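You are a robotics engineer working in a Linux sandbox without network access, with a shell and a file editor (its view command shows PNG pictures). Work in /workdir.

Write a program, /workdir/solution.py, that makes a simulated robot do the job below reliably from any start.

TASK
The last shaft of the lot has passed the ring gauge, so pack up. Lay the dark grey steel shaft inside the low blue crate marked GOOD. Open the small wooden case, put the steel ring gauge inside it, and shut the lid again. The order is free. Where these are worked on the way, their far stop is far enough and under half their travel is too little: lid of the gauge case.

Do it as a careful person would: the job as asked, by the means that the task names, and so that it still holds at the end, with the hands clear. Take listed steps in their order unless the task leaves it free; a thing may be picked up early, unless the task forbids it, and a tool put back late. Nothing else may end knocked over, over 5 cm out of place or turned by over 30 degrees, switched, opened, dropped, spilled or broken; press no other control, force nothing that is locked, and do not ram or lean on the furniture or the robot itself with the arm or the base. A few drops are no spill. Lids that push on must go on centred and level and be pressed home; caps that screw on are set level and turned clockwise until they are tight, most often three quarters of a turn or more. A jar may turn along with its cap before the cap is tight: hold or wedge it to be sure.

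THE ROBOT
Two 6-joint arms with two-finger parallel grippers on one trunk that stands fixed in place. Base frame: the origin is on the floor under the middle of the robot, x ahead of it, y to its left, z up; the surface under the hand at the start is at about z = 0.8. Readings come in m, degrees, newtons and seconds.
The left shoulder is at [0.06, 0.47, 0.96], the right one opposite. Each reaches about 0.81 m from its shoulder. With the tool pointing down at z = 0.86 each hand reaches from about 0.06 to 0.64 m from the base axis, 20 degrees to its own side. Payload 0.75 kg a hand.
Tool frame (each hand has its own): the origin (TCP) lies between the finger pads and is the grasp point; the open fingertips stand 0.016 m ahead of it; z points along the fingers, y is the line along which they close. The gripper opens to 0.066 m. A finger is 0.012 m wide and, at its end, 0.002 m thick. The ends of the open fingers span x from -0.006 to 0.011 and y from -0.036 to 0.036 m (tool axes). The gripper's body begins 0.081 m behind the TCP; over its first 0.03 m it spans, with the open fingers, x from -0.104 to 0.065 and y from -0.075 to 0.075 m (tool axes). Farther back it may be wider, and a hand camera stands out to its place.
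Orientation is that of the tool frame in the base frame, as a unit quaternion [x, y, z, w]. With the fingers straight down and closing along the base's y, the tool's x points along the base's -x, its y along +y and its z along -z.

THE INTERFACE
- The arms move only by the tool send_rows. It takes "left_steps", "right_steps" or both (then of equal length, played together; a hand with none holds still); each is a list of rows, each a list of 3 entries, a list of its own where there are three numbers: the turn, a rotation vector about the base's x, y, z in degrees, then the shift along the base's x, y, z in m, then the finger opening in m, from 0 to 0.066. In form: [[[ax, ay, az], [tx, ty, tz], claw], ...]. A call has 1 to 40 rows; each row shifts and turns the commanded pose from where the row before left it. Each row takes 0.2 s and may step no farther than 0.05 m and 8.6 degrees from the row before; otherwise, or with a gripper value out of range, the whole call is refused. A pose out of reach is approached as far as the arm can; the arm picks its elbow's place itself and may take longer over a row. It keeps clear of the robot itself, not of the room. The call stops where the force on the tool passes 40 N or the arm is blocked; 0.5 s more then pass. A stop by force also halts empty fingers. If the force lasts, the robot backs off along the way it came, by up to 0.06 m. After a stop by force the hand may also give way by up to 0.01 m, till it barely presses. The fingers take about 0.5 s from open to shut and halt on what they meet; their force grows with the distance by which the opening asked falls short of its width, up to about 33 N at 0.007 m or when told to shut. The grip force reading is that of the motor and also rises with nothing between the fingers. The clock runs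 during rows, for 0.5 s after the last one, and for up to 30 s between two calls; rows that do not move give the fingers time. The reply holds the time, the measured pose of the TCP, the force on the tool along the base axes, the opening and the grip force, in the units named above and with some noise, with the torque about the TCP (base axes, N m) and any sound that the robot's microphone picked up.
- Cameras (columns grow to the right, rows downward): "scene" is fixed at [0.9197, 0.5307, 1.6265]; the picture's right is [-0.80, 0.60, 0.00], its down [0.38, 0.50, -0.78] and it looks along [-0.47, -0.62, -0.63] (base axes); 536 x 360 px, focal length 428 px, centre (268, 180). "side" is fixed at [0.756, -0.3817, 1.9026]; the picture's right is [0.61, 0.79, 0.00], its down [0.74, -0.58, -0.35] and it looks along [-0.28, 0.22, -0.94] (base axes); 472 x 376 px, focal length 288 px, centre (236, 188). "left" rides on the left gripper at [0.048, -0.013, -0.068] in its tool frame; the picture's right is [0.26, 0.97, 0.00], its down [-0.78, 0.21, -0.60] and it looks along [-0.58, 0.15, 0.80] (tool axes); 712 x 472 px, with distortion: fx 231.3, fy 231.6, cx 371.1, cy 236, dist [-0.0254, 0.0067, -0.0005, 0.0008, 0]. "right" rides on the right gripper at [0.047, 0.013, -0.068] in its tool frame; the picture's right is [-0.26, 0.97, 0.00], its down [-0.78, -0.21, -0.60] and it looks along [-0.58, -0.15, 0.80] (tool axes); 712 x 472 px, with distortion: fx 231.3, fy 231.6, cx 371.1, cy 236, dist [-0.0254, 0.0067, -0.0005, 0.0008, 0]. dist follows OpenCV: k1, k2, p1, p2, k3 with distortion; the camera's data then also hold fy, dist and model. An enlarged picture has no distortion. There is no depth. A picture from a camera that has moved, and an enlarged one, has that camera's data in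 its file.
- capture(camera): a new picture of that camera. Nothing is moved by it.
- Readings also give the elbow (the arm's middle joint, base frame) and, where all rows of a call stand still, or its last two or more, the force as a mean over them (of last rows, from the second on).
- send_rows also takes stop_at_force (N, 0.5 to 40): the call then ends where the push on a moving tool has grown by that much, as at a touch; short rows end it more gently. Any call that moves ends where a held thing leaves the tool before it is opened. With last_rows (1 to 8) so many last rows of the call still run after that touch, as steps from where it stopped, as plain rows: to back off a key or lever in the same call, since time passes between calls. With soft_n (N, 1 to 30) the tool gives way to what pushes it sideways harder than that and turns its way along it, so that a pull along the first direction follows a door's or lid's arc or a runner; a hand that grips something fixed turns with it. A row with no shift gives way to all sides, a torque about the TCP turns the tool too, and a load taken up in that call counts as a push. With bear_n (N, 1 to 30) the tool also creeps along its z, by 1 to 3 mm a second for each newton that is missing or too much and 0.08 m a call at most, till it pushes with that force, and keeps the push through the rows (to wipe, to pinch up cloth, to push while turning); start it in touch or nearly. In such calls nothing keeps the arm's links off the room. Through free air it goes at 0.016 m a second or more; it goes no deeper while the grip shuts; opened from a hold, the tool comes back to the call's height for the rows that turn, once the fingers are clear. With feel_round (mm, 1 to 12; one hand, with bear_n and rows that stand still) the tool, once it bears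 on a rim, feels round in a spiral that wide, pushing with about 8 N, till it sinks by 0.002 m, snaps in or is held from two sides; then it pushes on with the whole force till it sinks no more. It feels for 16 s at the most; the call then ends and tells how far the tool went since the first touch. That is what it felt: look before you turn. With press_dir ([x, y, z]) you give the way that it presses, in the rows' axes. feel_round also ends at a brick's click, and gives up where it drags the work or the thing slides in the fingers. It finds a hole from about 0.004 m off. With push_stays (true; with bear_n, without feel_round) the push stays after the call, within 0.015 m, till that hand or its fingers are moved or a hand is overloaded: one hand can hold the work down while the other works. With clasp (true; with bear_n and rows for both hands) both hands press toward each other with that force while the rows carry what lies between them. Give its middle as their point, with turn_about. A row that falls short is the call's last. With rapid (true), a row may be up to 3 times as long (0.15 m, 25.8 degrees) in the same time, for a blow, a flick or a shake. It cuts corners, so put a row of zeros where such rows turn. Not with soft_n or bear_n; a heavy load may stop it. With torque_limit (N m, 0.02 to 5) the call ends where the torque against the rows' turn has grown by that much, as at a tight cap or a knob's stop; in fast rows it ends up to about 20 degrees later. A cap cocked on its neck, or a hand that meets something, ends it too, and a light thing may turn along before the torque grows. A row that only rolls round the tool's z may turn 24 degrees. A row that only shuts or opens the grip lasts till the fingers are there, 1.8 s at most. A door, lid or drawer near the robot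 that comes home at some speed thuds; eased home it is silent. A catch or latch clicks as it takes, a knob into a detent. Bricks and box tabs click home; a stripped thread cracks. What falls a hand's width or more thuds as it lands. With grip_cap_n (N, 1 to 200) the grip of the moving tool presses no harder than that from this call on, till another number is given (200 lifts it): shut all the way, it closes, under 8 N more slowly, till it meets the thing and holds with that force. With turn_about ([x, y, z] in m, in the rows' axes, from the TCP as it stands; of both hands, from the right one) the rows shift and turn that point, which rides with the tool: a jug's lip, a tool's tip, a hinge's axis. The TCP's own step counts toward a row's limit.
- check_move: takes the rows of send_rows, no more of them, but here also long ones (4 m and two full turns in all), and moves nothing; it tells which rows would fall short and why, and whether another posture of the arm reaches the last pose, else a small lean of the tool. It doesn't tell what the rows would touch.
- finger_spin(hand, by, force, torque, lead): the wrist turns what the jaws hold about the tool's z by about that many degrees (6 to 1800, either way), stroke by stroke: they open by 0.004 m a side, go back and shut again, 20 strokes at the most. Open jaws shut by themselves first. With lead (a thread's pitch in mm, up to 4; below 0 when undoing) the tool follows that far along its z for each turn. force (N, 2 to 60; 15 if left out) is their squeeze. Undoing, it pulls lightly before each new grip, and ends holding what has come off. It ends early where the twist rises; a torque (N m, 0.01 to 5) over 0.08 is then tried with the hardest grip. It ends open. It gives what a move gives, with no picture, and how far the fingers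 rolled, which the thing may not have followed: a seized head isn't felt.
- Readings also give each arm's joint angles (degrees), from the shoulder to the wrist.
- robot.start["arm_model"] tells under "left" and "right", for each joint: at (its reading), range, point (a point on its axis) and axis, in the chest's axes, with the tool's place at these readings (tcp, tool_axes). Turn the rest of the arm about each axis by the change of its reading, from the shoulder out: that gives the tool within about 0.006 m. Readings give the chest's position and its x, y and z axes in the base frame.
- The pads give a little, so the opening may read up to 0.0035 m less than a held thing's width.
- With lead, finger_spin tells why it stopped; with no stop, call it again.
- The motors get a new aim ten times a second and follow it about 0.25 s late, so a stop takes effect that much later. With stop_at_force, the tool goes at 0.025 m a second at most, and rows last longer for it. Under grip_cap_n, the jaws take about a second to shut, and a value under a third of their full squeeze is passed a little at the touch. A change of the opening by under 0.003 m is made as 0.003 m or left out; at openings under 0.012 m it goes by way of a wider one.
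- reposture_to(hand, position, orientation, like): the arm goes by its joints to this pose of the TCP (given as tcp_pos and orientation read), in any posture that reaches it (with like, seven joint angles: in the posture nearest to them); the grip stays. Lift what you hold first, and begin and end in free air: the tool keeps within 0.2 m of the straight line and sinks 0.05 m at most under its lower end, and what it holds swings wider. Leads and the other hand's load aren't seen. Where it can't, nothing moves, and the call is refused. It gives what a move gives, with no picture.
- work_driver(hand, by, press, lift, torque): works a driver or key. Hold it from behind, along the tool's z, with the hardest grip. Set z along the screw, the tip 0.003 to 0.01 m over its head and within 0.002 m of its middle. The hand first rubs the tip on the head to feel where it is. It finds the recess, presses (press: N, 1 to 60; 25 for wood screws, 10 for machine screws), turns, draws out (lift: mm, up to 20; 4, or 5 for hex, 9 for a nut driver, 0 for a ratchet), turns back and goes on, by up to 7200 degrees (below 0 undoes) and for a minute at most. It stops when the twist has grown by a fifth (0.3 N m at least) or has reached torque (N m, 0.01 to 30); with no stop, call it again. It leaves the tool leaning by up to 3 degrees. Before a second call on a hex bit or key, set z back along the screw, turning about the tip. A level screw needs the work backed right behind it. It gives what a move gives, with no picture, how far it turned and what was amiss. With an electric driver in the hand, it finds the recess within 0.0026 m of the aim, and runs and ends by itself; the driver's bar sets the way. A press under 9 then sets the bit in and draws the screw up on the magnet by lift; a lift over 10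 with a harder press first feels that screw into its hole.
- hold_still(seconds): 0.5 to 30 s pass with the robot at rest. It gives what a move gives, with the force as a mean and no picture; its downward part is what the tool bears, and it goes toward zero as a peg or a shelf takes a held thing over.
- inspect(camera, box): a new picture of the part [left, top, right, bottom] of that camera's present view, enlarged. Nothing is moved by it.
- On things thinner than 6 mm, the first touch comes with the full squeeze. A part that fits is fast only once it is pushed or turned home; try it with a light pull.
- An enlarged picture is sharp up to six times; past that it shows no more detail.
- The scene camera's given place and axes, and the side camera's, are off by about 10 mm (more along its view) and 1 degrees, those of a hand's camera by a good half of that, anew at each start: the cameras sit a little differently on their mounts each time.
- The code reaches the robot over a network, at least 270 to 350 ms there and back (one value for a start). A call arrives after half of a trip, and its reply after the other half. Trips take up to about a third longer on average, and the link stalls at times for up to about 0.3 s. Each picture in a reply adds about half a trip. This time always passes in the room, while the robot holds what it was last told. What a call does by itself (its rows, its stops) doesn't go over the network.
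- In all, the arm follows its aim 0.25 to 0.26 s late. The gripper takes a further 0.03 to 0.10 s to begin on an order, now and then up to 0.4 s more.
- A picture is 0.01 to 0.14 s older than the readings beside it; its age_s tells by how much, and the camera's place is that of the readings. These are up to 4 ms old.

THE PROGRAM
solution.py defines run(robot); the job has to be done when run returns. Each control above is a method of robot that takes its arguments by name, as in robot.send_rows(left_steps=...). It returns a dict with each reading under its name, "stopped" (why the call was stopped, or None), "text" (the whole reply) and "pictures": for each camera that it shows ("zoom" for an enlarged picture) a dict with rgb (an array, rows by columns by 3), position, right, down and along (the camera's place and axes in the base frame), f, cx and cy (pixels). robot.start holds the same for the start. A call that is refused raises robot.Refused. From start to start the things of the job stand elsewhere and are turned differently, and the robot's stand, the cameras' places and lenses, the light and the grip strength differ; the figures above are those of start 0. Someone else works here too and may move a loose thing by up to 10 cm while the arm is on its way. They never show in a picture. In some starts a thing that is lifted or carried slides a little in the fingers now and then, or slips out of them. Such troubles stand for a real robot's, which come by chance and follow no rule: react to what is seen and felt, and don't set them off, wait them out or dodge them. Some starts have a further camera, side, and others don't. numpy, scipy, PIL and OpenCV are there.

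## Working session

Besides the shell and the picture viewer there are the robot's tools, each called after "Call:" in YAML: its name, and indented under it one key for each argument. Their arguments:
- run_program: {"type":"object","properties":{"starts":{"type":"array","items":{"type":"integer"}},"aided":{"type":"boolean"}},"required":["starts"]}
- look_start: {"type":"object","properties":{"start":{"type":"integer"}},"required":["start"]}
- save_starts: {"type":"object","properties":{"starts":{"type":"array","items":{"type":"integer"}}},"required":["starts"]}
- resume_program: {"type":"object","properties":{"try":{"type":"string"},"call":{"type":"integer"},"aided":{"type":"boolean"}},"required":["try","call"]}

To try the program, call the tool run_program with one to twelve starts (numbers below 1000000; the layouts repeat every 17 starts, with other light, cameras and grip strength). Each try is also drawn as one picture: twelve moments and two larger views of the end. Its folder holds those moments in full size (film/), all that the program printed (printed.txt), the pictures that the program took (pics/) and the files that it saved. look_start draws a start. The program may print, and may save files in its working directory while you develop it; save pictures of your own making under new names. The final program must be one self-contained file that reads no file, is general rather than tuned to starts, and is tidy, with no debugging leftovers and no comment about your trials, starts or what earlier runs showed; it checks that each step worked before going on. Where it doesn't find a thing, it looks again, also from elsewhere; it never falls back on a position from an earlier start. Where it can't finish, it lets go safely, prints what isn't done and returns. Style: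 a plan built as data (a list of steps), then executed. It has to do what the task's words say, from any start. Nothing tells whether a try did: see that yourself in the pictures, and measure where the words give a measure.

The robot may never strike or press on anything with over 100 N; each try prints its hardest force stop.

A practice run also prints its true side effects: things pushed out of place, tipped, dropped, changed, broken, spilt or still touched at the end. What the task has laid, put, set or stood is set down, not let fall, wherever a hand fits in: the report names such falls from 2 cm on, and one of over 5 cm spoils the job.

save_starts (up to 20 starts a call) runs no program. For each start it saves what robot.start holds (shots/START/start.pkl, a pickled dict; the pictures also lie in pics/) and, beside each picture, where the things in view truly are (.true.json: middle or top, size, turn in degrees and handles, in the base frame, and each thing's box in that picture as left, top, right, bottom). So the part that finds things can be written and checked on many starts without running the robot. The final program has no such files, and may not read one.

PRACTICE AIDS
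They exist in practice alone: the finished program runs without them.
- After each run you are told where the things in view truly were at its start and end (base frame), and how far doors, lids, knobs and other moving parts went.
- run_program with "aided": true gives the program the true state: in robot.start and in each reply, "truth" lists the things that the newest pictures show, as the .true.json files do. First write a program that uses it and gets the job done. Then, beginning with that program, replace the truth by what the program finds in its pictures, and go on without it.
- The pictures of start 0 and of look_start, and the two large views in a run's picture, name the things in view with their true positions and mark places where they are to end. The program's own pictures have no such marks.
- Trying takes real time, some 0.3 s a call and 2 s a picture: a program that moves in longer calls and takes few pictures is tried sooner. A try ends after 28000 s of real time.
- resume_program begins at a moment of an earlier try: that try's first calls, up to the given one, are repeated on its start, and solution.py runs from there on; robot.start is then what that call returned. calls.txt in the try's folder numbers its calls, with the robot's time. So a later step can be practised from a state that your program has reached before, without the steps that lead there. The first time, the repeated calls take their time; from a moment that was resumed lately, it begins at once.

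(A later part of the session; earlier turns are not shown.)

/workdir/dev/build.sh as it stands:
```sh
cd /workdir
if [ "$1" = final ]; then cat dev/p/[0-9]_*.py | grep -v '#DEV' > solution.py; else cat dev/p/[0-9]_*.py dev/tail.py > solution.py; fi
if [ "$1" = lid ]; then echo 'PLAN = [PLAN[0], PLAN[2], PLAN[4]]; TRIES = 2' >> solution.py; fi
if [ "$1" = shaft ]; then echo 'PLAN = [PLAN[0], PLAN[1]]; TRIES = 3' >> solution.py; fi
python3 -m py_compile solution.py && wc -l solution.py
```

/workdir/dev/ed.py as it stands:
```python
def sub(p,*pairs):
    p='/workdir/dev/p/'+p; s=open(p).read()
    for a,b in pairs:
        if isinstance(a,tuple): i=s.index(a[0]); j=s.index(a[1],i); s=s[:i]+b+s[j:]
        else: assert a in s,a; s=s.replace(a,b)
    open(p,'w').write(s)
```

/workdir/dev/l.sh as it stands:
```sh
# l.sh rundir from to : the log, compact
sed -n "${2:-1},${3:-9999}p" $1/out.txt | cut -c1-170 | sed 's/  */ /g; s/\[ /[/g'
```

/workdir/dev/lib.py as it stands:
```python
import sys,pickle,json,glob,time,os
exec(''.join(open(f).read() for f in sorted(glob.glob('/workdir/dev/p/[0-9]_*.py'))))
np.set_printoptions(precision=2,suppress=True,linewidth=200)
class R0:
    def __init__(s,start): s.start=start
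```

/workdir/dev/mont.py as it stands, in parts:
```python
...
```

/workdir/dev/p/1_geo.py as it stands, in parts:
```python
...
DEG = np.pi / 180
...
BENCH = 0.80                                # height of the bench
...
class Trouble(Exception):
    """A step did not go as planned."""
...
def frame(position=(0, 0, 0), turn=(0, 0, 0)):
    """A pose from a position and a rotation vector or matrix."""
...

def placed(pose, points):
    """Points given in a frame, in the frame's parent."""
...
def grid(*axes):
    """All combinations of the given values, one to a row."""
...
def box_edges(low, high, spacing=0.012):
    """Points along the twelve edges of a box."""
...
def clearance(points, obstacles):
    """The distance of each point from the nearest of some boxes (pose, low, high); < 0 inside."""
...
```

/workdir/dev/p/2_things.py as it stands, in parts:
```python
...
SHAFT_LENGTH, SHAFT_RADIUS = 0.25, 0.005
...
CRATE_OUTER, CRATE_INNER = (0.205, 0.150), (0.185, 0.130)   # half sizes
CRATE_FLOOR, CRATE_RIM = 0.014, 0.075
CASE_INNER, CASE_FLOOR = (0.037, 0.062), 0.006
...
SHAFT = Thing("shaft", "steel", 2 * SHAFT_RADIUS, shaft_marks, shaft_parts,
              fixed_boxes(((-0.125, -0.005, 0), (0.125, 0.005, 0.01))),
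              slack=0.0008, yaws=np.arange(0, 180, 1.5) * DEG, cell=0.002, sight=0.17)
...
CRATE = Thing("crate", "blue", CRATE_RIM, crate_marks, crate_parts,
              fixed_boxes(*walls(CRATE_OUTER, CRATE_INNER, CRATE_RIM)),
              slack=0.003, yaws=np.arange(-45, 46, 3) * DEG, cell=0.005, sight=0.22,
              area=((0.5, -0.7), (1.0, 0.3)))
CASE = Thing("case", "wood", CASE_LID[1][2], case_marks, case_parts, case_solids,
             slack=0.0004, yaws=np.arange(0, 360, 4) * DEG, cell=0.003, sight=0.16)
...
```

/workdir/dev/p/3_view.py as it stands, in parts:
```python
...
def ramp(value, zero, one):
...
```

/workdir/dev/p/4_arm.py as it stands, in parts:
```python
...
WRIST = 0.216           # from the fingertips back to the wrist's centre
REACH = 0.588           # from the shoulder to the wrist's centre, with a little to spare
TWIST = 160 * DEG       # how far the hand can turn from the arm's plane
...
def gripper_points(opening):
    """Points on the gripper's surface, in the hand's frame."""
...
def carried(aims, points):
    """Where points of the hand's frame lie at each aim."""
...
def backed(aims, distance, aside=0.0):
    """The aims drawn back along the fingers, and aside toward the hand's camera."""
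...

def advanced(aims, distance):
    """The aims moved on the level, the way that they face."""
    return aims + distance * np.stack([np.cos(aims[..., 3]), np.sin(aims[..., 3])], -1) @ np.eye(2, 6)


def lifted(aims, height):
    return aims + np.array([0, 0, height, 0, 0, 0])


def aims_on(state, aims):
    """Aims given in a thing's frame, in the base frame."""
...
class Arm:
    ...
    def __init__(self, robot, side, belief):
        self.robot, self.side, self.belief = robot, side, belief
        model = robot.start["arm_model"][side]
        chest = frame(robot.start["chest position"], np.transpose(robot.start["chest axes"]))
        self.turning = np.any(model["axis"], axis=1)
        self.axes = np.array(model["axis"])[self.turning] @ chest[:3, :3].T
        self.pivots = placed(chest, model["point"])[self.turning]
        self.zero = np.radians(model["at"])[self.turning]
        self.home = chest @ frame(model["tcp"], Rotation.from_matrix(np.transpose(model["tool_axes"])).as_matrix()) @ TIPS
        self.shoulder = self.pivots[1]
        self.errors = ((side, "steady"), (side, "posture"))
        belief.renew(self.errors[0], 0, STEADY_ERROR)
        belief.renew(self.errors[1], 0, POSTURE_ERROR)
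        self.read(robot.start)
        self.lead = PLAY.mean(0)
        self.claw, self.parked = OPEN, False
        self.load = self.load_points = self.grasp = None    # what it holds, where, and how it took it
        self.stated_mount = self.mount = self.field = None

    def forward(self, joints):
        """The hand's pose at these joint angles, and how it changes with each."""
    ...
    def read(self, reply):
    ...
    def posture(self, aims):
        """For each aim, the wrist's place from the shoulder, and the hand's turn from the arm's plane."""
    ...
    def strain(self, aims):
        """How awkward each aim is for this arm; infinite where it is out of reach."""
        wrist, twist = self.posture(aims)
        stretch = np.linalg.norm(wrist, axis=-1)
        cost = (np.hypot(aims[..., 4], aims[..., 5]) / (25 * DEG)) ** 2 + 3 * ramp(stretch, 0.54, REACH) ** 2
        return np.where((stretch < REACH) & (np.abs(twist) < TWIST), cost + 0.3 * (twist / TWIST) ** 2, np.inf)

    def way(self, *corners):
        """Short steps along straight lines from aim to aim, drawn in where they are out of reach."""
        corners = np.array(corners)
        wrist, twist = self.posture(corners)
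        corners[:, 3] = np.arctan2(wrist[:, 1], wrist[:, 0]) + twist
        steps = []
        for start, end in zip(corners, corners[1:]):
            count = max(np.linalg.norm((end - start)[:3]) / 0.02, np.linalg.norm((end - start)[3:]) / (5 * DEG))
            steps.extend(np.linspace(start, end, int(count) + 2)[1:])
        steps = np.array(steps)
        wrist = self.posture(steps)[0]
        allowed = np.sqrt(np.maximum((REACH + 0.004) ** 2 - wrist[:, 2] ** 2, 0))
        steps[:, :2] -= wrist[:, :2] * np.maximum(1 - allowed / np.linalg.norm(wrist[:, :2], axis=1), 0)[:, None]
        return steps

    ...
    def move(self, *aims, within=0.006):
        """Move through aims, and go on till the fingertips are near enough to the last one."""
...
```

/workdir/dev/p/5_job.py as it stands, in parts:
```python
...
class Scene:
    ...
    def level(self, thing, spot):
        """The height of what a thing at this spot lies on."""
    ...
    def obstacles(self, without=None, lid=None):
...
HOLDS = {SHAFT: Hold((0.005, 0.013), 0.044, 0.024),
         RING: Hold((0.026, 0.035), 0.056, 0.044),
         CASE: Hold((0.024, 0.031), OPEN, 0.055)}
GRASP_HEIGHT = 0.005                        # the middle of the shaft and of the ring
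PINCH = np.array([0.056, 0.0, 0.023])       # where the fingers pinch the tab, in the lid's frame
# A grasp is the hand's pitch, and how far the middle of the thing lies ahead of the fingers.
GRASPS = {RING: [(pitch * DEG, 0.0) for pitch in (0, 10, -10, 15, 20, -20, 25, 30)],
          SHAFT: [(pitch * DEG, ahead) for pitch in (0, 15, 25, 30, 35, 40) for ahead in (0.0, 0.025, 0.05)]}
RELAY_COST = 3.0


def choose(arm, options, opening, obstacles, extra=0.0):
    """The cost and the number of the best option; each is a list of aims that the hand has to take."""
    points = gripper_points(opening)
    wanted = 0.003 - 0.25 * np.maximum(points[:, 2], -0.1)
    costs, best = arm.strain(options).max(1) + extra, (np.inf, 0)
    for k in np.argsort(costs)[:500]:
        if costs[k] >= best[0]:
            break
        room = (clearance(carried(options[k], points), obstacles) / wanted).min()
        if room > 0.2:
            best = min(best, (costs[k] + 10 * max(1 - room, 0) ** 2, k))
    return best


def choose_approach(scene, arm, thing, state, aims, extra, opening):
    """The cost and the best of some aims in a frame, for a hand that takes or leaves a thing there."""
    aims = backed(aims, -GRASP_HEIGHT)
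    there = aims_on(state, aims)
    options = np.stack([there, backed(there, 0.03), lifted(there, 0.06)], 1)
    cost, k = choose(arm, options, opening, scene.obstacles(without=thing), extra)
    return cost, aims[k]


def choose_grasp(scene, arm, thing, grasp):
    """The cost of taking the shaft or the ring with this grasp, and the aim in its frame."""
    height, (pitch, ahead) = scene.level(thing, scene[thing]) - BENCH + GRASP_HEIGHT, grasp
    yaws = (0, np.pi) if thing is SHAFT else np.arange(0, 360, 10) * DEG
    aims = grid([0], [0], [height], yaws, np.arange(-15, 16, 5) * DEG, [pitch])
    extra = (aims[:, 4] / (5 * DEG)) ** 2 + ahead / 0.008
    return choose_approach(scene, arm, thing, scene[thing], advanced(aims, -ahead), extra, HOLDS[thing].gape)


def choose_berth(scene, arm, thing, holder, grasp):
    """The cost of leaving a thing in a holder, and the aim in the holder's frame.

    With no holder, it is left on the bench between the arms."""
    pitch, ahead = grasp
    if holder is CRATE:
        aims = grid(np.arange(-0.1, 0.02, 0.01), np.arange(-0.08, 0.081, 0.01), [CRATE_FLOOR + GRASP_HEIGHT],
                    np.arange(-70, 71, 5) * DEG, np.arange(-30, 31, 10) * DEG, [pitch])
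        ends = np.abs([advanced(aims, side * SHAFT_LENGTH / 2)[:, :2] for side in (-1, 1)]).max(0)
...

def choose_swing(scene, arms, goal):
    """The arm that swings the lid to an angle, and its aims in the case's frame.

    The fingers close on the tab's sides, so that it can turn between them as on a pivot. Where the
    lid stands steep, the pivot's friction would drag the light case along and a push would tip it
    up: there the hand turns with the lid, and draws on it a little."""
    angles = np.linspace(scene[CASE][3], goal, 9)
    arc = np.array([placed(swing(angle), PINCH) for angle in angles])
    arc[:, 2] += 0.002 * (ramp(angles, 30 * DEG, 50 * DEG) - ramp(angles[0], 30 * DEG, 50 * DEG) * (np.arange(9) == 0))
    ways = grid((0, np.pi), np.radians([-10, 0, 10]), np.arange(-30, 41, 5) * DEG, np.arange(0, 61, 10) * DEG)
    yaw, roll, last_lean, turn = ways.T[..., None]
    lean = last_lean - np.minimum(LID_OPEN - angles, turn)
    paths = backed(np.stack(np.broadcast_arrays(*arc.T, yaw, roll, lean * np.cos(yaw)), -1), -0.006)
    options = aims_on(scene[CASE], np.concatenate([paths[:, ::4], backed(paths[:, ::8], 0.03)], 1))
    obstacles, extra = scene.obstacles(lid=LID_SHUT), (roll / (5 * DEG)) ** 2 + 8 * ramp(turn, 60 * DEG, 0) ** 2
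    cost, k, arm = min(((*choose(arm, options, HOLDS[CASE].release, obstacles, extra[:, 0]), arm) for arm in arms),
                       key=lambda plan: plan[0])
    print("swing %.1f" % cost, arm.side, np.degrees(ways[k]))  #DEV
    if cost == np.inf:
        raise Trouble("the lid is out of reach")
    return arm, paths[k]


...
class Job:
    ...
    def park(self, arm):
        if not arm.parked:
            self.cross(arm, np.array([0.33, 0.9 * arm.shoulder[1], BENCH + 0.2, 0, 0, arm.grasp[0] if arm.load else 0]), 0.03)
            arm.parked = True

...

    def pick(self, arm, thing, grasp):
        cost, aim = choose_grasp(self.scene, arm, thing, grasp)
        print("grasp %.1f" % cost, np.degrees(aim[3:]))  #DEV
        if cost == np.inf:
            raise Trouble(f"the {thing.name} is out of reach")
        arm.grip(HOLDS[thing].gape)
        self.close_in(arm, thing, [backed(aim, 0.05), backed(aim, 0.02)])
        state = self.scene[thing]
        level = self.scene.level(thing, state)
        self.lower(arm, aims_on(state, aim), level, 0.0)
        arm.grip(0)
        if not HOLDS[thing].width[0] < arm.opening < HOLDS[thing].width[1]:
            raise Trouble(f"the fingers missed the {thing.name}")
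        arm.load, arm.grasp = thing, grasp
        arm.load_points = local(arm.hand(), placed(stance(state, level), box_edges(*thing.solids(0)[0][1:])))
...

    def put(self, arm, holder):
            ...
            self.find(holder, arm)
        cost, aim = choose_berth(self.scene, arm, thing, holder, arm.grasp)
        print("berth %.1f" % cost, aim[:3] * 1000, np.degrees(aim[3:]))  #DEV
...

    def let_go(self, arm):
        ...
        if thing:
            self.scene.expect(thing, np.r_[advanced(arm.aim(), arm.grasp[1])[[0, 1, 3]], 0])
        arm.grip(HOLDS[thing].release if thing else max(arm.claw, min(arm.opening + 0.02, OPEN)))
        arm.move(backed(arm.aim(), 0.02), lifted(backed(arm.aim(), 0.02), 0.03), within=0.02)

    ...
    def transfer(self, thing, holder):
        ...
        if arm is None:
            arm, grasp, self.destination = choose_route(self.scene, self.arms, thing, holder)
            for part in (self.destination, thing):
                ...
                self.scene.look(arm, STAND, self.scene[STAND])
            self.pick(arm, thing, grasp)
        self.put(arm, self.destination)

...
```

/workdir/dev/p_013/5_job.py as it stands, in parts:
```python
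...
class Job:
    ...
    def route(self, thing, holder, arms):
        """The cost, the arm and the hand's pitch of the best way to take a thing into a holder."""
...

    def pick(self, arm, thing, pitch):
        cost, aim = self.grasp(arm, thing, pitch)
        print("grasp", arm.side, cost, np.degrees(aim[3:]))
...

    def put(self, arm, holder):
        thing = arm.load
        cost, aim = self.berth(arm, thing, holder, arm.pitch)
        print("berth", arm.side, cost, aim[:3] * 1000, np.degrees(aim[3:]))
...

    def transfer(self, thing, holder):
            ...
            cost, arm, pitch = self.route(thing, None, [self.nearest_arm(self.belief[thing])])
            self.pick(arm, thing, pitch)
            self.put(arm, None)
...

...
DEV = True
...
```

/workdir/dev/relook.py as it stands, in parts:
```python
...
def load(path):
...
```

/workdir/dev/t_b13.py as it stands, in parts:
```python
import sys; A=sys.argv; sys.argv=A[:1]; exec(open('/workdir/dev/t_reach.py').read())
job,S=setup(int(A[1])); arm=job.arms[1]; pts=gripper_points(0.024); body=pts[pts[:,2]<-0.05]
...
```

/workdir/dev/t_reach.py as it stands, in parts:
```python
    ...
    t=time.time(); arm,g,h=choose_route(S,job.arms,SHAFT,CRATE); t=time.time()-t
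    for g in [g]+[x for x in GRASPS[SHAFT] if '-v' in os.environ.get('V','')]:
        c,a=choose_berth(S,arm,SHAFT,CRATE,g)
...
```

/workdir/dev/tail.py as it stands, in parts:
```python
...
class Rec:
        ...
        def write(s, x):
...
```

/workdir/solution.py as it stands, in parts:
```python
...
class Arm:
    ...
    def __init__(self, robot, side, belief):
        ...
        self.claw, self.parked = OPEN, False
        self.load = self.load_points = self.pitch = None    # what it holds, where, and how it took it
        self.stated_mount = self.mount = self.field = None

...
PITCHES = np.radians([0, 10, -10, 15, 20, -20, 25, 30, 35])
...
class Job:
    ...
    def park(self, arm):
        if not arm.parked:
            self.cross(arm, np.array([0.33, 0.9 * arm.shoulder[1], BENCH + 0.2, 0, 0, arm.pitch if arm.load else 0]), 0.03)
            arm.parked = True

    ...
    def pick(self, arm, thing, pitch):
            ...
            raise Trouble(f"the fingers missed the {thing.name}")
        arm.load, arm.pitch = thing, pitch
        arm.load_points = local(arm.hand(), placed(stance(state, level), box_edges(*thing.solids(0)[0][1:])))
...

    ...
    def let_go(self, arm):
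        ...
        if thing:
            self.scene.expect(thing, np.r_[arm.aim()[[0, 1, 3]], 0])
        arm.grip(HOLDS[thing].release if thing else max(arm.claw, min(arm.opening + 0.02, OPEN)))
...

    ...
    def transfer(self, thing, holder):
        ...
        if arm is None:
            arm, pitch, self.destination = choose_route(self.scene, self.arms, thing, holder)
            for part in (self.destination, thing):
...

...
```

```bash
cd /workdir; export OMP_NUM_THREADS=1 OPENBLAS_NUM_THREADS=1
cat > /tmp/e.py <<'EOF'
exec(open('/workdir/dev/ed.py').read())
sub('5_job.py', (("# A grasp is the hand's pitch","RELAY_COST ="),'''PITCHES = np.radians([0, 10, -10, 15, 20, -20, 25, 30, 35, 40, 45])
'''),
(('def choose(','def choose_swing('),'''def choose(arm, options, opening, obstacles, extra=0.0):
    """The cost and the number of the best option; each is a list of aims that the hand has to take."""
    def crowding(aims, points):
        wanted = 0.003 - 0.25 * np.maximum(points[:, 2], -0.1)
        room = (clearance(carried(aims, points), obstacles) / wanted).min((-2, -1))
        return np.where(room > 0.2, 10 * np.maximum(1 - room, 0) ** 2, np.inf)

    points, costs, best = gripper_points(opening), arm.strain(options).max(1) + extra, (np.inf, 0)
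    if costs.min() < np.inf:
        cheapest = np.argsort(costs)[:min(4000, np.isfinite(costs).sum())]
        at_least = costs[cheapest] + crowding(options[cheapest, :1], points[::7])
        for bound, k in sorted(zip(at_least, cheapest))[:300]:
            if bound < best[0]:
                best = min(best, (costs[k] + crowding(options[k], points), k))
    return best


def choose_grasp(scene, arm, thing, pitch):
    """The cost of taking the shaft or the ring at this pitch, and the aim in its frame."""
    height = scene.level(thing, scene[thing]) - BENCH + GRASP_HEIGHT
    yaws = (0, np.pi) if thing is SHAFT else np.arange(0, 360, 10) * DEG
    aims = backed(grid([0], [0], [height], yaws, np.arange(-15, 16, 5) * DEG, [pitch]), -GRASP_HEIGHT)
    options = aims_on(scene[thing], np.stack([aims, backed(aims, 0.04), lifted(aims, 0.06)], 1))
    cost, k = choose(arm, options, HOLDS[thing].gape, scene.obstacles(without=thing), (aims[:, 4] / (5 * DEG)) ** 2)
    return cost, aims[k]


def berths_in_crate(pitch):
    aims = grid(np.arange(-0.06, 0.02, 0.005), np.arange(-0.06, 0.061, 0.01), [CRATE_FLOOR + GRASP_HEIGHT],
                np.arange(-55, 56, 5) * DEG, np.arange(-30, 31, 5) * DEG, [pitch])
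    ends = np.abs(aims[:, :2]) + SHAFT_LENGTH / 2 * np.abs([np.cos(aims[:, 3]), np.sin(aims[:, 3])]).T
    spare = (np.subtract(CRATE_INNER, (0.03, 0)) - ends).min(1)     # other shafts lie along an end wall
    aims, spare = aims[spare > 0.015], spare[spare > 0.015]
    return aims, 3 * ramp(spare, 0.04, 0.015) ** 2 + (aims[:, 4] / (25 * DEG)) ** 2


def berths_in_case(pitch):
    aims = grid((0.002, 0.008), (-0.02, 0, 0.02), [CASE_FLOOR + GRASP_HEIGHT], np.arange(0, 360, 15) * DEG,
                np.radians([-10, 0, 10]), pitch + np.radians([-10, 0, 10]))
    return aims, (aims[:, 1] / 0.04) ** 2 + (np.hypot(aims[:, 4], aims[:, 5] - pitch) / (10 * DEG)) ** 2


def berths_on_bench(scene, arm, thing, pitch):
    """Free places that the other arm can reach, too."""
    aims = grid(np.arange(0.33, 0.46, 0.025), np.arange(-0.2, 0.201, 0.025), [GRASP_HEIGHT],
                np.arange(0, 360, 30) * DEG, [0], [0])
    covered = carried(lifted(aims, BENCH), box_edges(*thing.solids(0)[0][1:], spacing=0.03))
    room = clearance(covered, scene.obstacles(without=thing)[1:]).min(1)
    away = np.linalg.norm(aims[:, :2] - arm.shoulder[:2] * (1, -1), axis=1)
    aims[:, 5] = pitch
    return aims, 10 * ramp(room, 0.07, 0.02) + 4 * ramp(away, 0.45, 0.65) + 10 * ramp(covered[..., 0].min(1), 0.3, 0.27)


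def choose_berth(scene, arm, thing, holder, pitch):
    """The cost of leaving a thing in a holder, or with none on the bench, and the aim in its frame."""
    aims, extra = (berths_in_crate(pitch) if holder is CRATE else
                   berths_in_case(pitch) if holder is CASE else berths_on_bench(scene, arm, thing, pitch))
    aims = backed(aims, -GRASP_HEIGHT)
    options = aims_on(scene[holder], np.stack([aims, lifted(aims, 0.03), lifted(aims, 0.06)], 1))
    cost, k = choose(arm, options, HOLDS[thing].release, scene.obstacles(without=thing), extra)
    return cost, aims[k]


def choose_route(scene, arms, thing, holder):
    """Which arm takes the thing, at what pitch, and whether to the holder or only to the other arm."""
    berths = {(arm, pitch): choose_berth(scene, arm, thing, holder, pitch)[0] for arm in arms for pitch in PITCHES}
    routes = []
    for (arm, pitch), berth in berths.items():
        grasp = choose_grasp(scene, arm, thing, pitch)[0]
        onward = RELAY_COST + min(cost for (other, _), cost in berths.items() if other is not arm)
        routes.append((grasp + berth, arm, pitch, holder))
        if grasp + onward < grasp + berth:
            routes.append((grasp + onward + choose_berth(scene, arm, thing, None, pitch)[0], arm, pitch, None))
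    cost, *route = min(routes, key=lambda route: route[0])
    print("route %.1f" % cost, route[0].side, round(route[1] / DEG), route[2] and route[2].name)  #DEV
    if cost == np.inf:
        raise Trouble(f"the {thing.name} is out of reach")
    return route


'''),
('arm.grasp[0] if arm.load else 0','arm.pitch if arm.load else 0'),
('''def pick(self, arm, thing, grasp):
        cost, aim = choose_grasp(self.scene, arm, thing, grasp)''','''def pick(self, arm, thing, pitch):
        cost, aim = choose_grasp(self.scene, arm, thing, pitch)'''),
('arm.load, arm.grasp = thing, grasp','arm.load, arm.pitch = thing, pitch'),
('holder, arm.grasp)','holder, arm.pitch)'),
('np.r_[advanced(arm.aim(), arm.grasp[1])[[0, 1, 3]], 0]','np.r_[arm.aim()[[0, 1, 3]], 0]'),
('arm, grasp, self.destination','arm, pitch, self.destination'),
('self.pick(arm, thing, grasp)','self.pick(arm, thing, pitch)'),
('arm.move(backed(arm.aim(), 0.02), lifted(backed(arm.aim(), 0.02), 0.03), within=0.02)','arm.move(lifted(arm.aim(), 0.05), within=0.02)'),
)
sub('4_arm.py',('self.load_points = self.grasp = None','self.load_points = self.pitch = None'),
(('def advanced(','def lifted('),''),
('REACH = 0.588','REACH = 0.594'),
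('3 * ramp(stretch, 0.54, REACH) ** 2','5 * ramp(stretch, 0.54, REACH) ** 3'),
('(REACH + 0.004)','(REACH + 0.002)'))
EOF
python3 /tmp/e.py
python3 - <<'EOF'
s=open('/workdir/dev/t_reach.py').read()
i=s.index("    for g in [g]")
s=s[:i]+'''    for g in [g]+[x for x in PITCHES if '-v' in os.environ.get('V','')]:
        c,a=choose_berth(S,arm,SHAFT,CRATE,g)
        if c<np.inf: print('  ',round(g/DEG),'berth %.1f'%c,np.round(a[:3]*1000),np.degrees(a[3:]),'stretch %.3f'%np.linalg.norm(arm.posture(aims_on(S[CRATE],a))[0]),'grasp %.1f'%choose_grasp(S,arm,SHAFT,g)[0],'%.1fs'%t)
'''
open('/workdir/dev/t_reach.py','w').write(s)
EOF
V=-v python3 dev/t_reach.py 13 12;  python3 dev/t_reach.py 0 1 2 3 6 14 | paste - - - | sed 's/  */ /g; s/\t/ /g'
```

```text
13 crate [ 0.8  -0.2   0.02]
route 15.8 right 45 crate
   45 berth 12.5 [-32. -19.  16.] [ 40. -20.  45.] stretch 0.588 grasp 3.3 3.4s
   40 berth 14.0 [-31. -39.  16.] [ 35. -25.  40.] stretch 0.590 grasp 2.6 3.4s
   45 berth 12.5 [-32. -19.  16.] [ 40. -20.  45.] stretch 0.588 grasp 3.3 3.4s
12 crate [ 0.78 -0.27  0.  ]
route 8.3 right 40 crate
   40 berth 5.7 [-27. -19.  15.] [ 40. -20.  40.] stretch 0.567 grasp 2.6 4.3s
   10 berth 13.5 [-53.  -9.  15.] [-50.  30.  10.] stretch 0.583 grasp 0.2 4.3s
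   15 berth 10.9 [-42.  -9.  15.] [-45.  30.  15.] stretch 0.587 grasp 0.4 4.3s
   20 berth 9.7 [-37. -10.  15.] [-45.  30.  20.] stretch 0.585 grasp 0.7 4.3s
   25 berth 8.7 [-32. -20.  15.] [-40.  30.  25.] stretch 0.580 grasp 1.1 4.3s
   30 berth 7.7 [-27. -20.  15.] [-40.  30.  30.] stretch 0.579 grasp 1.5 4.3s
   35 berth 6.4 [-27. -19.  15.] [ 40. -25.  35.] stretch 0.573 grasp 2.0 4.3s
   40 berth 5.7 [-27. -19.  15.] [ 40. -20.  40.] stretch 0.567 grasp 2.6 4.3s
   45 berth 5.5 [-22.   2.  16.] [ 40. -15.  45.] stretch 0.572 grasp 3.3 4.3s
0 crate [ 0.73 -0.27 0. ] route 3.7 right 25 crate  25 berth 2.7 [-38. 1. 15.] [ 50. -15. 25.] stretch 0.561 grasp 1.0 5.2s
1 crate [ 0.78 -0.32 -0.03] route 7.4 right 35 crate  35 berth 5.3 [-27. -19. 15.] [ 40. -20. 35.] stretch 0.571 grasp 2.1 5.3s
2 crate [ 0.78 -0.32 0. ] route 7.0 right 35 crate  35 berth 5.1 [-27. -19. 15.] [ 40. -20. 35.] stretch 0.568 grasp 2.0 6.3s
3 crate [ 0.78 -0.37 0. ] route 6.1 right 20 crate  20 berth 5.5 [-32. -10. 15.] [-45. 30. 20.] stretch 0.569 grasp 0.6 5.1s
6 crate [ 0.73 -0.37 0. ] route 2.5 right 20 crate  20 berth 1.8 [-38. 1. 14.] [ 50. -15. 20.] stretch 0.552 grasp 0.6 7.1s
14 crate [ 0.74 -0.26 -0.07] route 4.8 right 30 crate  30 berth 3.3 [-32. -9. 15.] [ 45. -15. 30.] stretch 0.563 grasp 1.5 6.8s
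```

```bash
cd /workdir; export OMP_NUM_THREADS=1 OPENBLAS_NUM_THREADS=1
cat > /tmp/e.py <<'EOF'
exec(open('/workdir/dev/ed.py').read())
sub('5_job.py', (("    spare = (np.subtract(CRATE_INNER, (0.03, 0))","def berths_in_case"),'''    fits = (CRATE_INNER - ends).min(1) > 0.016
    spare = (CRATE_INNER - ends - (0.03, 0)).min(1)     # other shafts lie along an end wall
    extra = 3 * ramp(spare, 0.04, 0.015) ** 2 + 8 * ramp(spare, 0.015, -0.01) + (aims[:, 4] / (25 * DEG)) ** 2
    return aims[fits], extra[fits]


'''))
EOF
python3 /tmp/e.py; V=-v python3 dev/t_reach.py 13; bash dev/build.sh shaft
```

```text
13 crate [ 0.8  -0.2   0.02]
route 15.8 right 45 crate
   45 berth 12.5 [-32. -19.  16.] [ 40. -20.  45.] stretch 0.588 grasp 3.3 8.2s
   30 berth 25.8 [-52. -19.  15.] [-25.  30.  30.] stretch 0.588 grasp 1.5 8.2s
   35 berth 18.5 [-41. -30.  15.] [ 40. -30.  35.] stretch 0.590 grasp 2.0 8.2s
   40 berth 14.0 [-31. -39.  16.] [ 35. -25.  40.] stretch 0.590 grasp 2.6 8.2s
   45 berth 12.5 [-32. -19.  16.] [ 40. -20.  45.] stretch 0.588 grasp 3.3 8.2s
1304 solution.py
```

Call:
run_program:
  starts: [13,30,12]
  aided: true

```text
start 13: the program ran to its end; ended at 102 s after 37 calls; force stops 0; side effects: none; picture: runs/017_start13/film.png
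truly, at the start (base frame, m): dark steel shaft middle [0.344, -0.127, 0.805], turned -179.0 degrees; crate for good shafts top [0.797, -0.198, 0.814], turned 91.0 degrees; lid of the gauge case middle [0.336, 0.191, 0.824], turned to -0.0 degrees (shut 0.0, open 105.0); 10 mm GO ring gauge middle [0.46, 0.009, 0.805], turned -56.0 degrees; gauge case top [0.335, 0.191, 0.806], turned 66.0 degrees; wooden gauge case middle [0.335, 0.191, 0.81], turned 66.0 degrees; dial arm middle [0.588, 0.116, 0.925], turned to -0.0 degrees (shut 0.0, open 100.0); dial plunger middle [0.575, 0.12, 0.874], slid to -0.0 (shut 0.0, open 0.008); steel shaft middle [0.622, -0.2, 0.819], turned 91.0 degrees; steel shaft middle [0.632, -0.2, 0.819], turned 91.0 degrees
truly, at the end (base frame, m): dark steel shaft middle [0.77, -0.222, 0.819], turned -139.0 degrees; crate for good shafts top [0.797, -0.198, 0.814], turned 91.0 degrees; lid of the gauge case middle [0.336, 0.191, 0.824], turned to -0.0 degrees (shut 0.0, open 105.0); 10 mm GO ring gauge middle [0.46, 0.009, 0.805], turned -56.0 degrees; gauge case top [0.335, 0.191, 0.806], turned 66.0 degrees; steel shaft middle [0.642, -0.2, 0.819], turned 91.0 degrees; steel shaft middle [0.632, -0.2, 0.819], turned 91.0 degrees; steel shaft middle [0.622, -0.2, 0.819], turned 91.0 degrees; crate for good shafts middle [0.797, -0.198, 0.837], turned 91.0 degrees; reject crate middle [0.62, -0.54, 0.837], turned -90.0 degrees; wooden gauge case middle [0.335, 0.191, 0.81], turned 66.0 degrees; dial arm middle [0.588, 0.116, 0.925], turned to -0.0 degrees (shut 0.0, open 100.0); digital scale tare button middle [0.804, -0.595, 0.819], slid to -0.0 (shut 0.0, open 0.002); digital scale middle [0.89, -0.54, 0.809], turned -90.0 degrees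; steel shaft middle [0.651, 0.544, 0.805], turned 180.0 degrees; cotton rag middle [0.879, 0.034, 0.804], its own corners [[0.805, 0.105, 0.801], [0.807, -0.041, 0.801], [0.949, -0.034, 0.806], [0.949, 0.109, 0.802]], 87% lying open
truly, parts that move: lid of the gauge case turns from 0 (shut) to 105 (open) degrees: -0 at the start, -0 to -0 on the way, -0 at the end; dial arm turns from 0 (shut) to 100 (open) degrees: -0 at the start, -0 to -0 on the way, -0 at the end; dial plunger slides from 0 (shut) to 8 (open) mm: -0 at the start, -0 to -0 on the way, -0 at the end; right bench drawer slides from 0 (shut) to 340 (open) mm: 0 at the start, 0 to 0 on the way, 0 at the end; digital scale tare button slides from 0 (shut) to 2 (open) mm: -0 at the start, -0 to -0 on the way, -0 at the end
lay the shaft in the crate: the shaft has been moved

start 30: the program ran to its end; ended at 74 s after 30 calls; force stops 0; side effects: none; picture: runs/017_start30/film.png
truly, at the start (base frame, m): dark steel shaft middle [0.344, -0.127, 0.805], turned -179.0 degrees; crate for good shafts top [0.797, -0.198, 0.814], turned 91.0 degrees; lid of the gauge case middle [0.336, 0.191, 0.824], turned to -0.0 degrees (shut 0.0, open 105.0); 10 mm GO ring gauge middle [0.46, 0.009, 0.805], turned -56.0 degrees; gauge case top [0.335, 0.191, 0.806], turned 66.0 degrees; wooden gauge case middle [0.335, 0.191, 0.81], turned 66.0 degrees; dial arm middle [0.588, 0.116, 0.925], turned to -0.0 degrees (shut 0.0, open 100.0); dial plunger middle [0.575, 0.12, 0.874], slid to -0.0 (shut 0.0, open 0.008); steel shaft middle [0.622, -0.2, 0.819], turned 91.0 degrees; steel shaft middle [0.632, -0.2, 0.819], turned 91.0 degrees; steel shaft middle [0.642, -0.2, 0.819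], turned 91.0 degrees
truly, at the end (base frame, m): dark steel shaft middle [0.774, -0.218, 0.819], turned -139.0 degrees; crate for good shafts top [0.797, -0.198, 0.814], turned 91.0 degrees; lid of the gauge case middle [0.336, 0.191, 0.824], turned to -0.0 degrees (shut 0.0, open 105.0); 10 mm GO ring gauge middle [0.46, 0.009, 0.805], turned -56.0 degrees; gauge case top [0.335, 0.191, 0.806], turned 66.0 degrees; steel shaft middle [0.642, -0.2, 0.819], turned 91.0 degrees; steel shaft middle [0.632, -0.2, 0.819], turned 91.0 degrees; steel shaft middle [0.622, -0.2, 0.819], turned 91.0 degrees; crate for good shafts middle [0.797, -0.198, 0.837], turned 91.0 degrees; reject crate middle [0.62, -0.54, 0.837], turned -90.0 degrees; wooden gauge case middle [0.335, 0.191, 0.81], turned 66.0 degrees; dial arm middle [0.588, 0.116, 0.925], turned to -0.0 degrees (shut 0.0, open 100.0); digital scale tare button middle [0.804, -0.595, 0.819], slid to -0.0 (shut 0.0, open 0.002); digital scale middle [0.89, -0.54, 0.809], turned -90.0 degrees; steel shaft middle [0.651, 0.544, 0.805], turned -180.0 degrees; cotton rag middle [0.879, 0.034, 0.804], its own corners [[0.805, 0.106, 0.801], [0.807, -0.041, 0.801], [0.949, -0.033, 0.806], [0.949, 0.11, 0.802]], 87% lying open
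truly, parts that move: lid of the gauge case turns from 0 (shut) to 105 (open) degrees: -0 at the start, -0 to -0 on the way, -0 at the end; dial arm turns from 0 (shut) to 100 (open) degrees: -0 at the start, -0 to -0 on the way, -0 at the end; dial plunger slides from 0 (shut) to 8 (open) mm: -0 at the start, -0 to -0 on the way, -0 at the end; digital scale tare button slides from 0 (shut) to 2 (open) mm: -0 at the start, -0 to -0 on the way, -0 at the end

start 12: the program ran to its end; ended at 72 s after 30 calls; force stops 0; side effects: none; picture: runs/017_start12/film.png
truly, at the start (base frame, m): dark steel shaft middle [0.4, -0.149, 0.805], turned -22.0 degrees; crate for good shafts top [0.78, -0.27, 0.814], turned -90.0 degrees; lid of the gauge case middle [0.426, 0.104, 0.824], turned to -0.0 degrees (shut 0.0, open 105.0); 10 mm GO ring gauge middle [0.365, -0.03, 0.805], turned -1.0 degrees; gauge case top [0.425, 0.103, 0.806], turned 130.0 degrees; wooden gauge case middle [0.425, 0.103, 0.81], turned 130.0 degrees; dial needle middle [0.614, 0.07, 0.931], turned to -0.1 degrees (shut 0.0, open 576.0); dial arm middle [0.638, 0.066, 0.925], turned to -0.0 degrees (shut 0.0, open 100.0); dial plunger middle [0.625, 0.07, 0.874], slid to -0.0 (shut 0.0, open 0.008)
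truly, at the end (base frame, m): dark steel shaft middle [0.747, -0.3, 0.819], turned 39.0 degrees; crate for good shafts top [0.78, -0.27, 0.814], turned -90.0 degrees; lid of the gauge case middle [0.426, 0.104, 0.824], turned to -0.0 degrees (shut 0.0, open 105.0); 10 mm GO ring gauge middle [0.365, -0.03, 0.805], turned -1.0 degrees; gauge case top [0.425, 0.103, 0.806], turned 130.0 degrees; crate for good shafts middle [0.78, -0.27, 0.837], turned -90.0 degrees; reject crate middle [0.67, -0.59, 0.837], turned -90.0 degrees; steel shaft middle [0.935, -0.27, 0.819], turned -90.0 degrees; steel shaft middle [0.945, -0.27, 0.819], turned -90.0 degrees; wooden gauge case middle [0.425, 0.103, 0.81], turned 130.0 degrees; steel shaft middle [0.955, -0.27, 0.819], turned -90.0 degrees; dial arm middle [0.638, 0.066, 0.925], turned to -0.0 degrees (shut 0.0, open 100.0); steel shaft middle [0.701, 0.494, 0.805], turned -180.0 degrees; digital scale tare button middle [0.854, -0.645, 0.819], slid to -0.0 (shut 0.0, open 0.002); steel shaft middle [0.697, 0.525, 0.805], turned 180.0 degrees; steel shaft middle [0.709, 0.504, 0.805], turned -180.0 degrees
truly, parts that move: lid of the gauge case turns from 0 (shut) to 105 (open) degrees: -0 at the start, -0 to -0 on the way, -0 at the end; dial needle turns from 0 (shut) to 576 (open) degrees: -0.1 at the start, -0.1 to -0.1 on the way, -0.1 at the end; dial arm turns from 0 (shut) to 100 (open) degrees: -0 at the start, -0 to -0 on the way, -0 at the end; dial plunger slides from 0 (shut) to 8 (open) mm: -0 at the start, -0 to -0 on the way, -0 at the end; right bench drawer slides from 0 (shut) to 340 (open) mm: 0 at the start, 0 to 0 on the way, 0 at the end; digital scale tare button slides from 0 (shut) to 2 (open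) mm: -0 at the start, -0 to -0 on the way, -0 at the end
```

```bash
cd /workdir; for s in 13 30; do awk '/STEP lay/{f=1} f' runs/017_start$s/out.txt | cut -c1-170 | sed 's/  */ /g; s/\[ /[/g'; echo; done; ls runs/017_start13/film
```

```text
STEP lay the shaft in the crate
 t26 c9 r -> [352 -117 970 | 108 0 0] e [1.3 -0.6 -7.8] F [4 3 7] op 65.9 
M#6_1 r shaft free 0.93 at [348.9 -130. ] yaw -0.4 off [4.9 -3. ] -1.4 dz 0.7
 search shaft 0.91 [352. -128.] 0 0
M#6_2 r shaft free 0.93 at [347.8 -128.9] yaw -0.3 off [3.8 -1.9] -1.3 dz 0.5
route 16.3 right 45 crate
grasp 3.3 [0. 0. 45.]
 grip r (0.044,) op 44.0 gf 0.0 F [-5 -7 -7] [353 -120 962 | 108 1 -1] 
 t41 c12 r -> [317 -130 837 | -0 0 45] e [0.5 -0.4 1.5] F [1 1 4] op 44.0 
M#7_1 r shaft stay 0.75 at [351.6 -124. ] yaw 1.7 off [7.6 3. ] 0.7 dz -7.7
M#7_2 r shaft free 0.80 at [370.8 -128.8] yaw 2.1 off [26.8 -1.8] 1.1 dz -3.9
 search shaft 0.68 [327. -130.] 2 0
M#7_3 r shaft free 0.99 at [322.6 -130.3] yaw 1.2 off [-21.4 -3.3] 0.2 dz 3.0
lay the shaft in the crate: the shaft has been moved
 grip r (0.064,) op 64.0 gf 0.0 F [0 -3 -2] [318 -130 840 | -1 -1 45] 
 t46 c15 r -> [318 -130 890 | -1 -1 45] e [0.2 0.6 1.2] F [1 -2 -10] op 64.0 
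 t53 c16 r -> [315 -112 970 | 112 0 0] e [0.1 0.5 -1. ] F [-10 -15 -7] op 64.0 
 grip r (0.066,) op 64.0 gf 0.1 F [2 4 1] [315 -112 969 | 112 1 -0] 
M#8_1 r shaft free 0.85 at [330.9 -131.2] yaw -0.2 off [-13.1 -4.2] -1.2 dz 0.2
 search shaft 0.93 [355. -132.] 0 0
M#8_2 r shaft free 0.94 at [350.5 -131.6] yaw -0.3 off [6.5 -4.6] -1.3 dz 0.4
route 16.0 right 45 crate
grasp 3.3 [0. 0. 45.]
 grip r (0.044,) op 44.0 gf 0.0 F [-4 -5 -4] [316 -112 970 | 112 0 -0] 
 t71 c20 r -> [319 -131 837 | -0 0 45] e [-1.6 -0. 0.3] F [0 5 5] op 44.0 
M#9_1 r shaft stay 1.00 at [347.8 -132.1] yaw 0.5 off [3.8 -5.1] -0.5 dz 3.0
 t73 c22 r -> [337 -132 816 | 0 0 45] e [1.9 -1.6 1. ] F [1 4 5] op 44.0 
M#10_1 r shaft stay 0.99 at [347.3 -132.2] yaw 0.5 off [3.3 -5.2] -0.5 dz -0.5
 t75 c24 r -> [351 -132 818 | 0 0 45] e [0.8 -0.1 -0.1] F [-6 -10 3] op 44.0 
 t76 c25 r -> [351 -132 804 | 0 0 45] e [0.4 0.5 1.4] F [1 3 6] op 44.0 G 
 INHAND teel shaft [1.2 8. 13.4] at [344. -127. 805.] [0.8, 0.81] t 78.3
 grip r (0,) op 8.9 gf 32.8 F [-1 -6 0] [351 -132 806 | 0 1 45] 
 t80 c27 r -> [351 -132 836 | 0 1 45] e [-0.6 -0.3 -2. ] F [1 -2 -10] op 8.9 
berth 11.6 [-26.5 -18.7 15.7] [40. -20. 45.]
 INHAND teel shaft [3.4 6.3 16.2] at [606. -221. 911.] [0.903, 0.918] t 85.7
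 t86 c28 r -> [612 -228 916 | 40 -20 45] e [-0.7 -0.4 -4.9] F [-15 -6 0] op 8.9 
M#11_1 r crate stay 0.99 at [798.6 -209.2] yaw 0.3 off [1.6 -11.2] -0.7 dz -1.5
 t90 c30 r -> [772 -228 846 | 40 -20 45] e [-1.1 -0.8 -5.1] F [1 0 3] op 8.9 
 t92 c31 r -> [772 -228 834 | 40 -20 45] e [-0.6 3. 0.1] F [-35 -12 2] op 8.9 
 t94 c32 r -> [772 -228 818 | 40 -20 45] e [0.3 -1.8 0.6] F [10 3 4] op 8.9 G 
 grip r (0.024,) op 24.0 gf 0.1 F [1 0 0] [773 -230 823 | 40 -20 45] 
 t96 c34 r -> [773 -230 873 | 40 -20 45] e [-0.1 -0.9 -8.8] F [-6 -2 -8] op 24.0 
 t100 c35 r -> [646 -272 927 | 19 0 24] e [1.9 2. 8. ] F [26 9 1] op 24.0 
 grip r (0.066,) op 65.9 gf 0.0 F [10 3 1] [647 -271 933 | 19 -1 24] 
M#12_1 r shaft stay 1.00 at [773. -230.6] yaw 40.4 off [3. -8.6] -0.6 dz 2.0
All is packed up.
cpu 21

STEP lay the shaft in the crate
 t25 c9 r -> [315 -130 970 | 82 0 0] e [2. -0.3 -2.8] F [3 3 7] op 66.1 
M#6_1 r shaft free 0.87 at [327.3 -136.9] yaw -1.2 off [-16.7 -9.9] -2.2 dz 0.5
 search shaft 0.91 [346. -136.] 178 0
M#6_2 r shaft free 0.93 at [340.5 -136.3] yaw -1.3 off [-3.5 -9.3] -2.3 dz 0.5
route 14.3 right 45 crate
grasp 3.3 [0. 0. 45.]
 grip r (0.044,) op 44.1 gf 0.1 F [-7 -8 -8] [316 -132 966 | 82 0 -0] 
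 t40 c12 r -> [309 -136 837 | -1 0 45] e [-0.5 1.1 3.3] F [1 4 6] op 44.1 
M#7_1 r shaft stay 1.00 at [341.9 -137.1] yaw -0.5 off [-2.1 -10.1] -1.5 dz 2.5
 t42 c14 r -> [331 -137 816 | -0 0 45] e [2. -1.3 0.4] F [0 4 4] op 44.1 
M#8_1 r shaft stay 1.00 at [342. -136.7] yaw -0.3 off [-2. -9.7] -1.3 dz -0.3
 t44 c16 r -> [346 -137 818 | -0 0 45] e [0.1 -0.2 0.5] F [-5 -10 5] op 44.1 
 t46 c17 r -> [346 -137 804 | -0 0 45] e [0.2 0.1 0.1] F [0 4 4] op 44.1 G 
 INHAND teel shaft [-3.3 8.2 17.5] at [344. -127. 805.] [0.8, 0.811] t 47.3
 grip r (0,) op 9.1 gf 32.9 F [-1 -4 0] [345 -137 804 | -0 0 45] 
 t49 c19 r -> [345 -137 834 | -0 0 45] e [-0.5 0.2 -0.8] F [0 -3 -11] op 9.1 
berth 10.7 [-26.5 -18.7 15.7] [40. -20. 45.]
 INHAND teel shaft [-1. 6.4 20. ] at [611. -219. 914.] [0.906, 0.921] t 55.1
 t55 c20 r -> [611 -234 916 | 39 -20 45] e [-0.9 -0.6 -6.2] F [-16 -6 0] op 9.1 
 t56 c21 r -> [611 -234 916 | 39 -20 45] e [-0.4 1.5 -1.2] F [18 8 -4] op 9.1 
M#9_1 r crate stay 1.00 at [798.7 -216.1] yaw -0.3 off [1.7 -18.1] -1.3 dz 1.3
 t61 c23 r -> [772 -235 846 | 40 -20 45] e [-0.1 -2.2 -1.9] F [7 2 4] op 9.1 
 t63 c24 r -> [772 -235 834 | 40 -20 45] e [-1.4 3. -1.1] F [-26 -9 3] op 9.1 
 t65 c25 r -> [772 -235 818 | 40 -20 45] e [1.3 -1.9 1.3] F [9 3 4] op 9.1 G 
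 grip r (0.024,) op 24.1 gf 0.0 F [-27 -8 0] [775 -237 822 | 40 -20 45] 
 t68 c27 r -> [775 -237 872 | 40 -20 45] e [0.3 -0.3 -8.9] F [-5 -3 -8] op 24.1 
 t71 c28 r -> [647 -278 927 | 18 0 24] e [-0.8 1.4 7.3] F [10 4 -4] op 24.1 
 grip r (0.066,) op 66.1 gf 0.0 F [-8 -3 -4] [646 -277 935 | 18 -1 24] 
M#10_1 r shaft stay 1.00 at [777.8 -234.7] yaw 39.8 off [3.8 -16.7] -1.2 dz 1.9
All is packed up.
cpu 13

00_0s.png
01_11s.png
02_20s.png
03_26s.png
04_34s.png
05_41s.png
06_63s.png
07_71s.png
08_76s.png
09_86s.png
10_100s.png
11_102s.png
```

```bash
cd /workdir; export OMP_NUM_THREADS=1 OPENBLAS_NUM_THREADS=1
cat > dev/t_fric.py <<'EOF'
import sys; exec(open('/workdir/dev/lib.py').read())
for d in sys.argv[1:]:
    st,log=pickle.load(open(d+'/log.pkl','rb')); job=Job(R0(st)); arm=job.arms[1]; rows=[]
    for c,kw,r in log:
        if c=='capture' or 'right_steps' not in kw: continue
        arm.read(r); pose,J=arm.forward(arm.joints); F=np.array(r['right_contact_force']); Tq=np.array(r['right_wrist_torque'])
        w=np.linalg.norm(placed(pose,[0,0,-WRIST])-arm.shoulder); tau=J.T@np.r_[F,Tq]
        rows.append((w,np.linalg.norm(F),tau[2]))
    rows=np.array(rows); k=rows[:,1].argmax()
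    print(d[5:],'max stretch %.3f'%rows[:,0].max(),'maxF %.0f at %.3f'%(rows[k,1],rows[k,0]),'tau %.2f %.2f'%(rows[:,2].min(),rows[:,2].max()))
EOF
python3 dev/t_fric.py runs/015_* runs/017_* runs/014_*; python3 dev/mont.py dev/a.png 2 0.5 runs/017_start13/ov/07_1_shaf.jpg runs/017_start13/ov/07_3_shaf.jpg runs/017_start13/ov/06_1_shaf.jpg runs/017_start13/ov/11_1_crat.jpg
```

```text
015_start1 max stretch 0.578 maxF 24 at 0.575 tau -5.45 5.70
015_start10 max stretch 0.552 maxF 24 at 0.535 tau -6.31 5.71
015_start13 max stretch 0.554 maxF 18 at 0.554 tau -5.34 5.06
015_start14 max stretch 0.568 maxF 28 at 0.551 tau -6.91 8.59
015_start6 max stretch 0.558 maxF 26 at 0.544 tau -7.11 6.93
015_start8 max stretch 0.559 maxF 26 at 0.536 tau -6.88 5.76
017_start12 max stretch 0.586 maxF 27 at 0.580 tau -5.93 4.60
017_start13 max stretch 0.593 maxF 37 at 0.591 tau -7.01 6.28
017_start30 max stretch 0.594 maxF 28 at 0.590 tau -3.88 5.64
014_start1 max stretch 0.546 maxF 24 at 0.539 tau -4.22 6.78
014_start2 max stretch 0.582 maxF 36 at 0.580 tau -7.32 7.70
014_start3 max stretch 0.583 maxF 38 at 0.582 tau -6.62 7.05
014_start5 max stretch 0.556 maxF 29 at 0.546 tau -7.87 7.54
```

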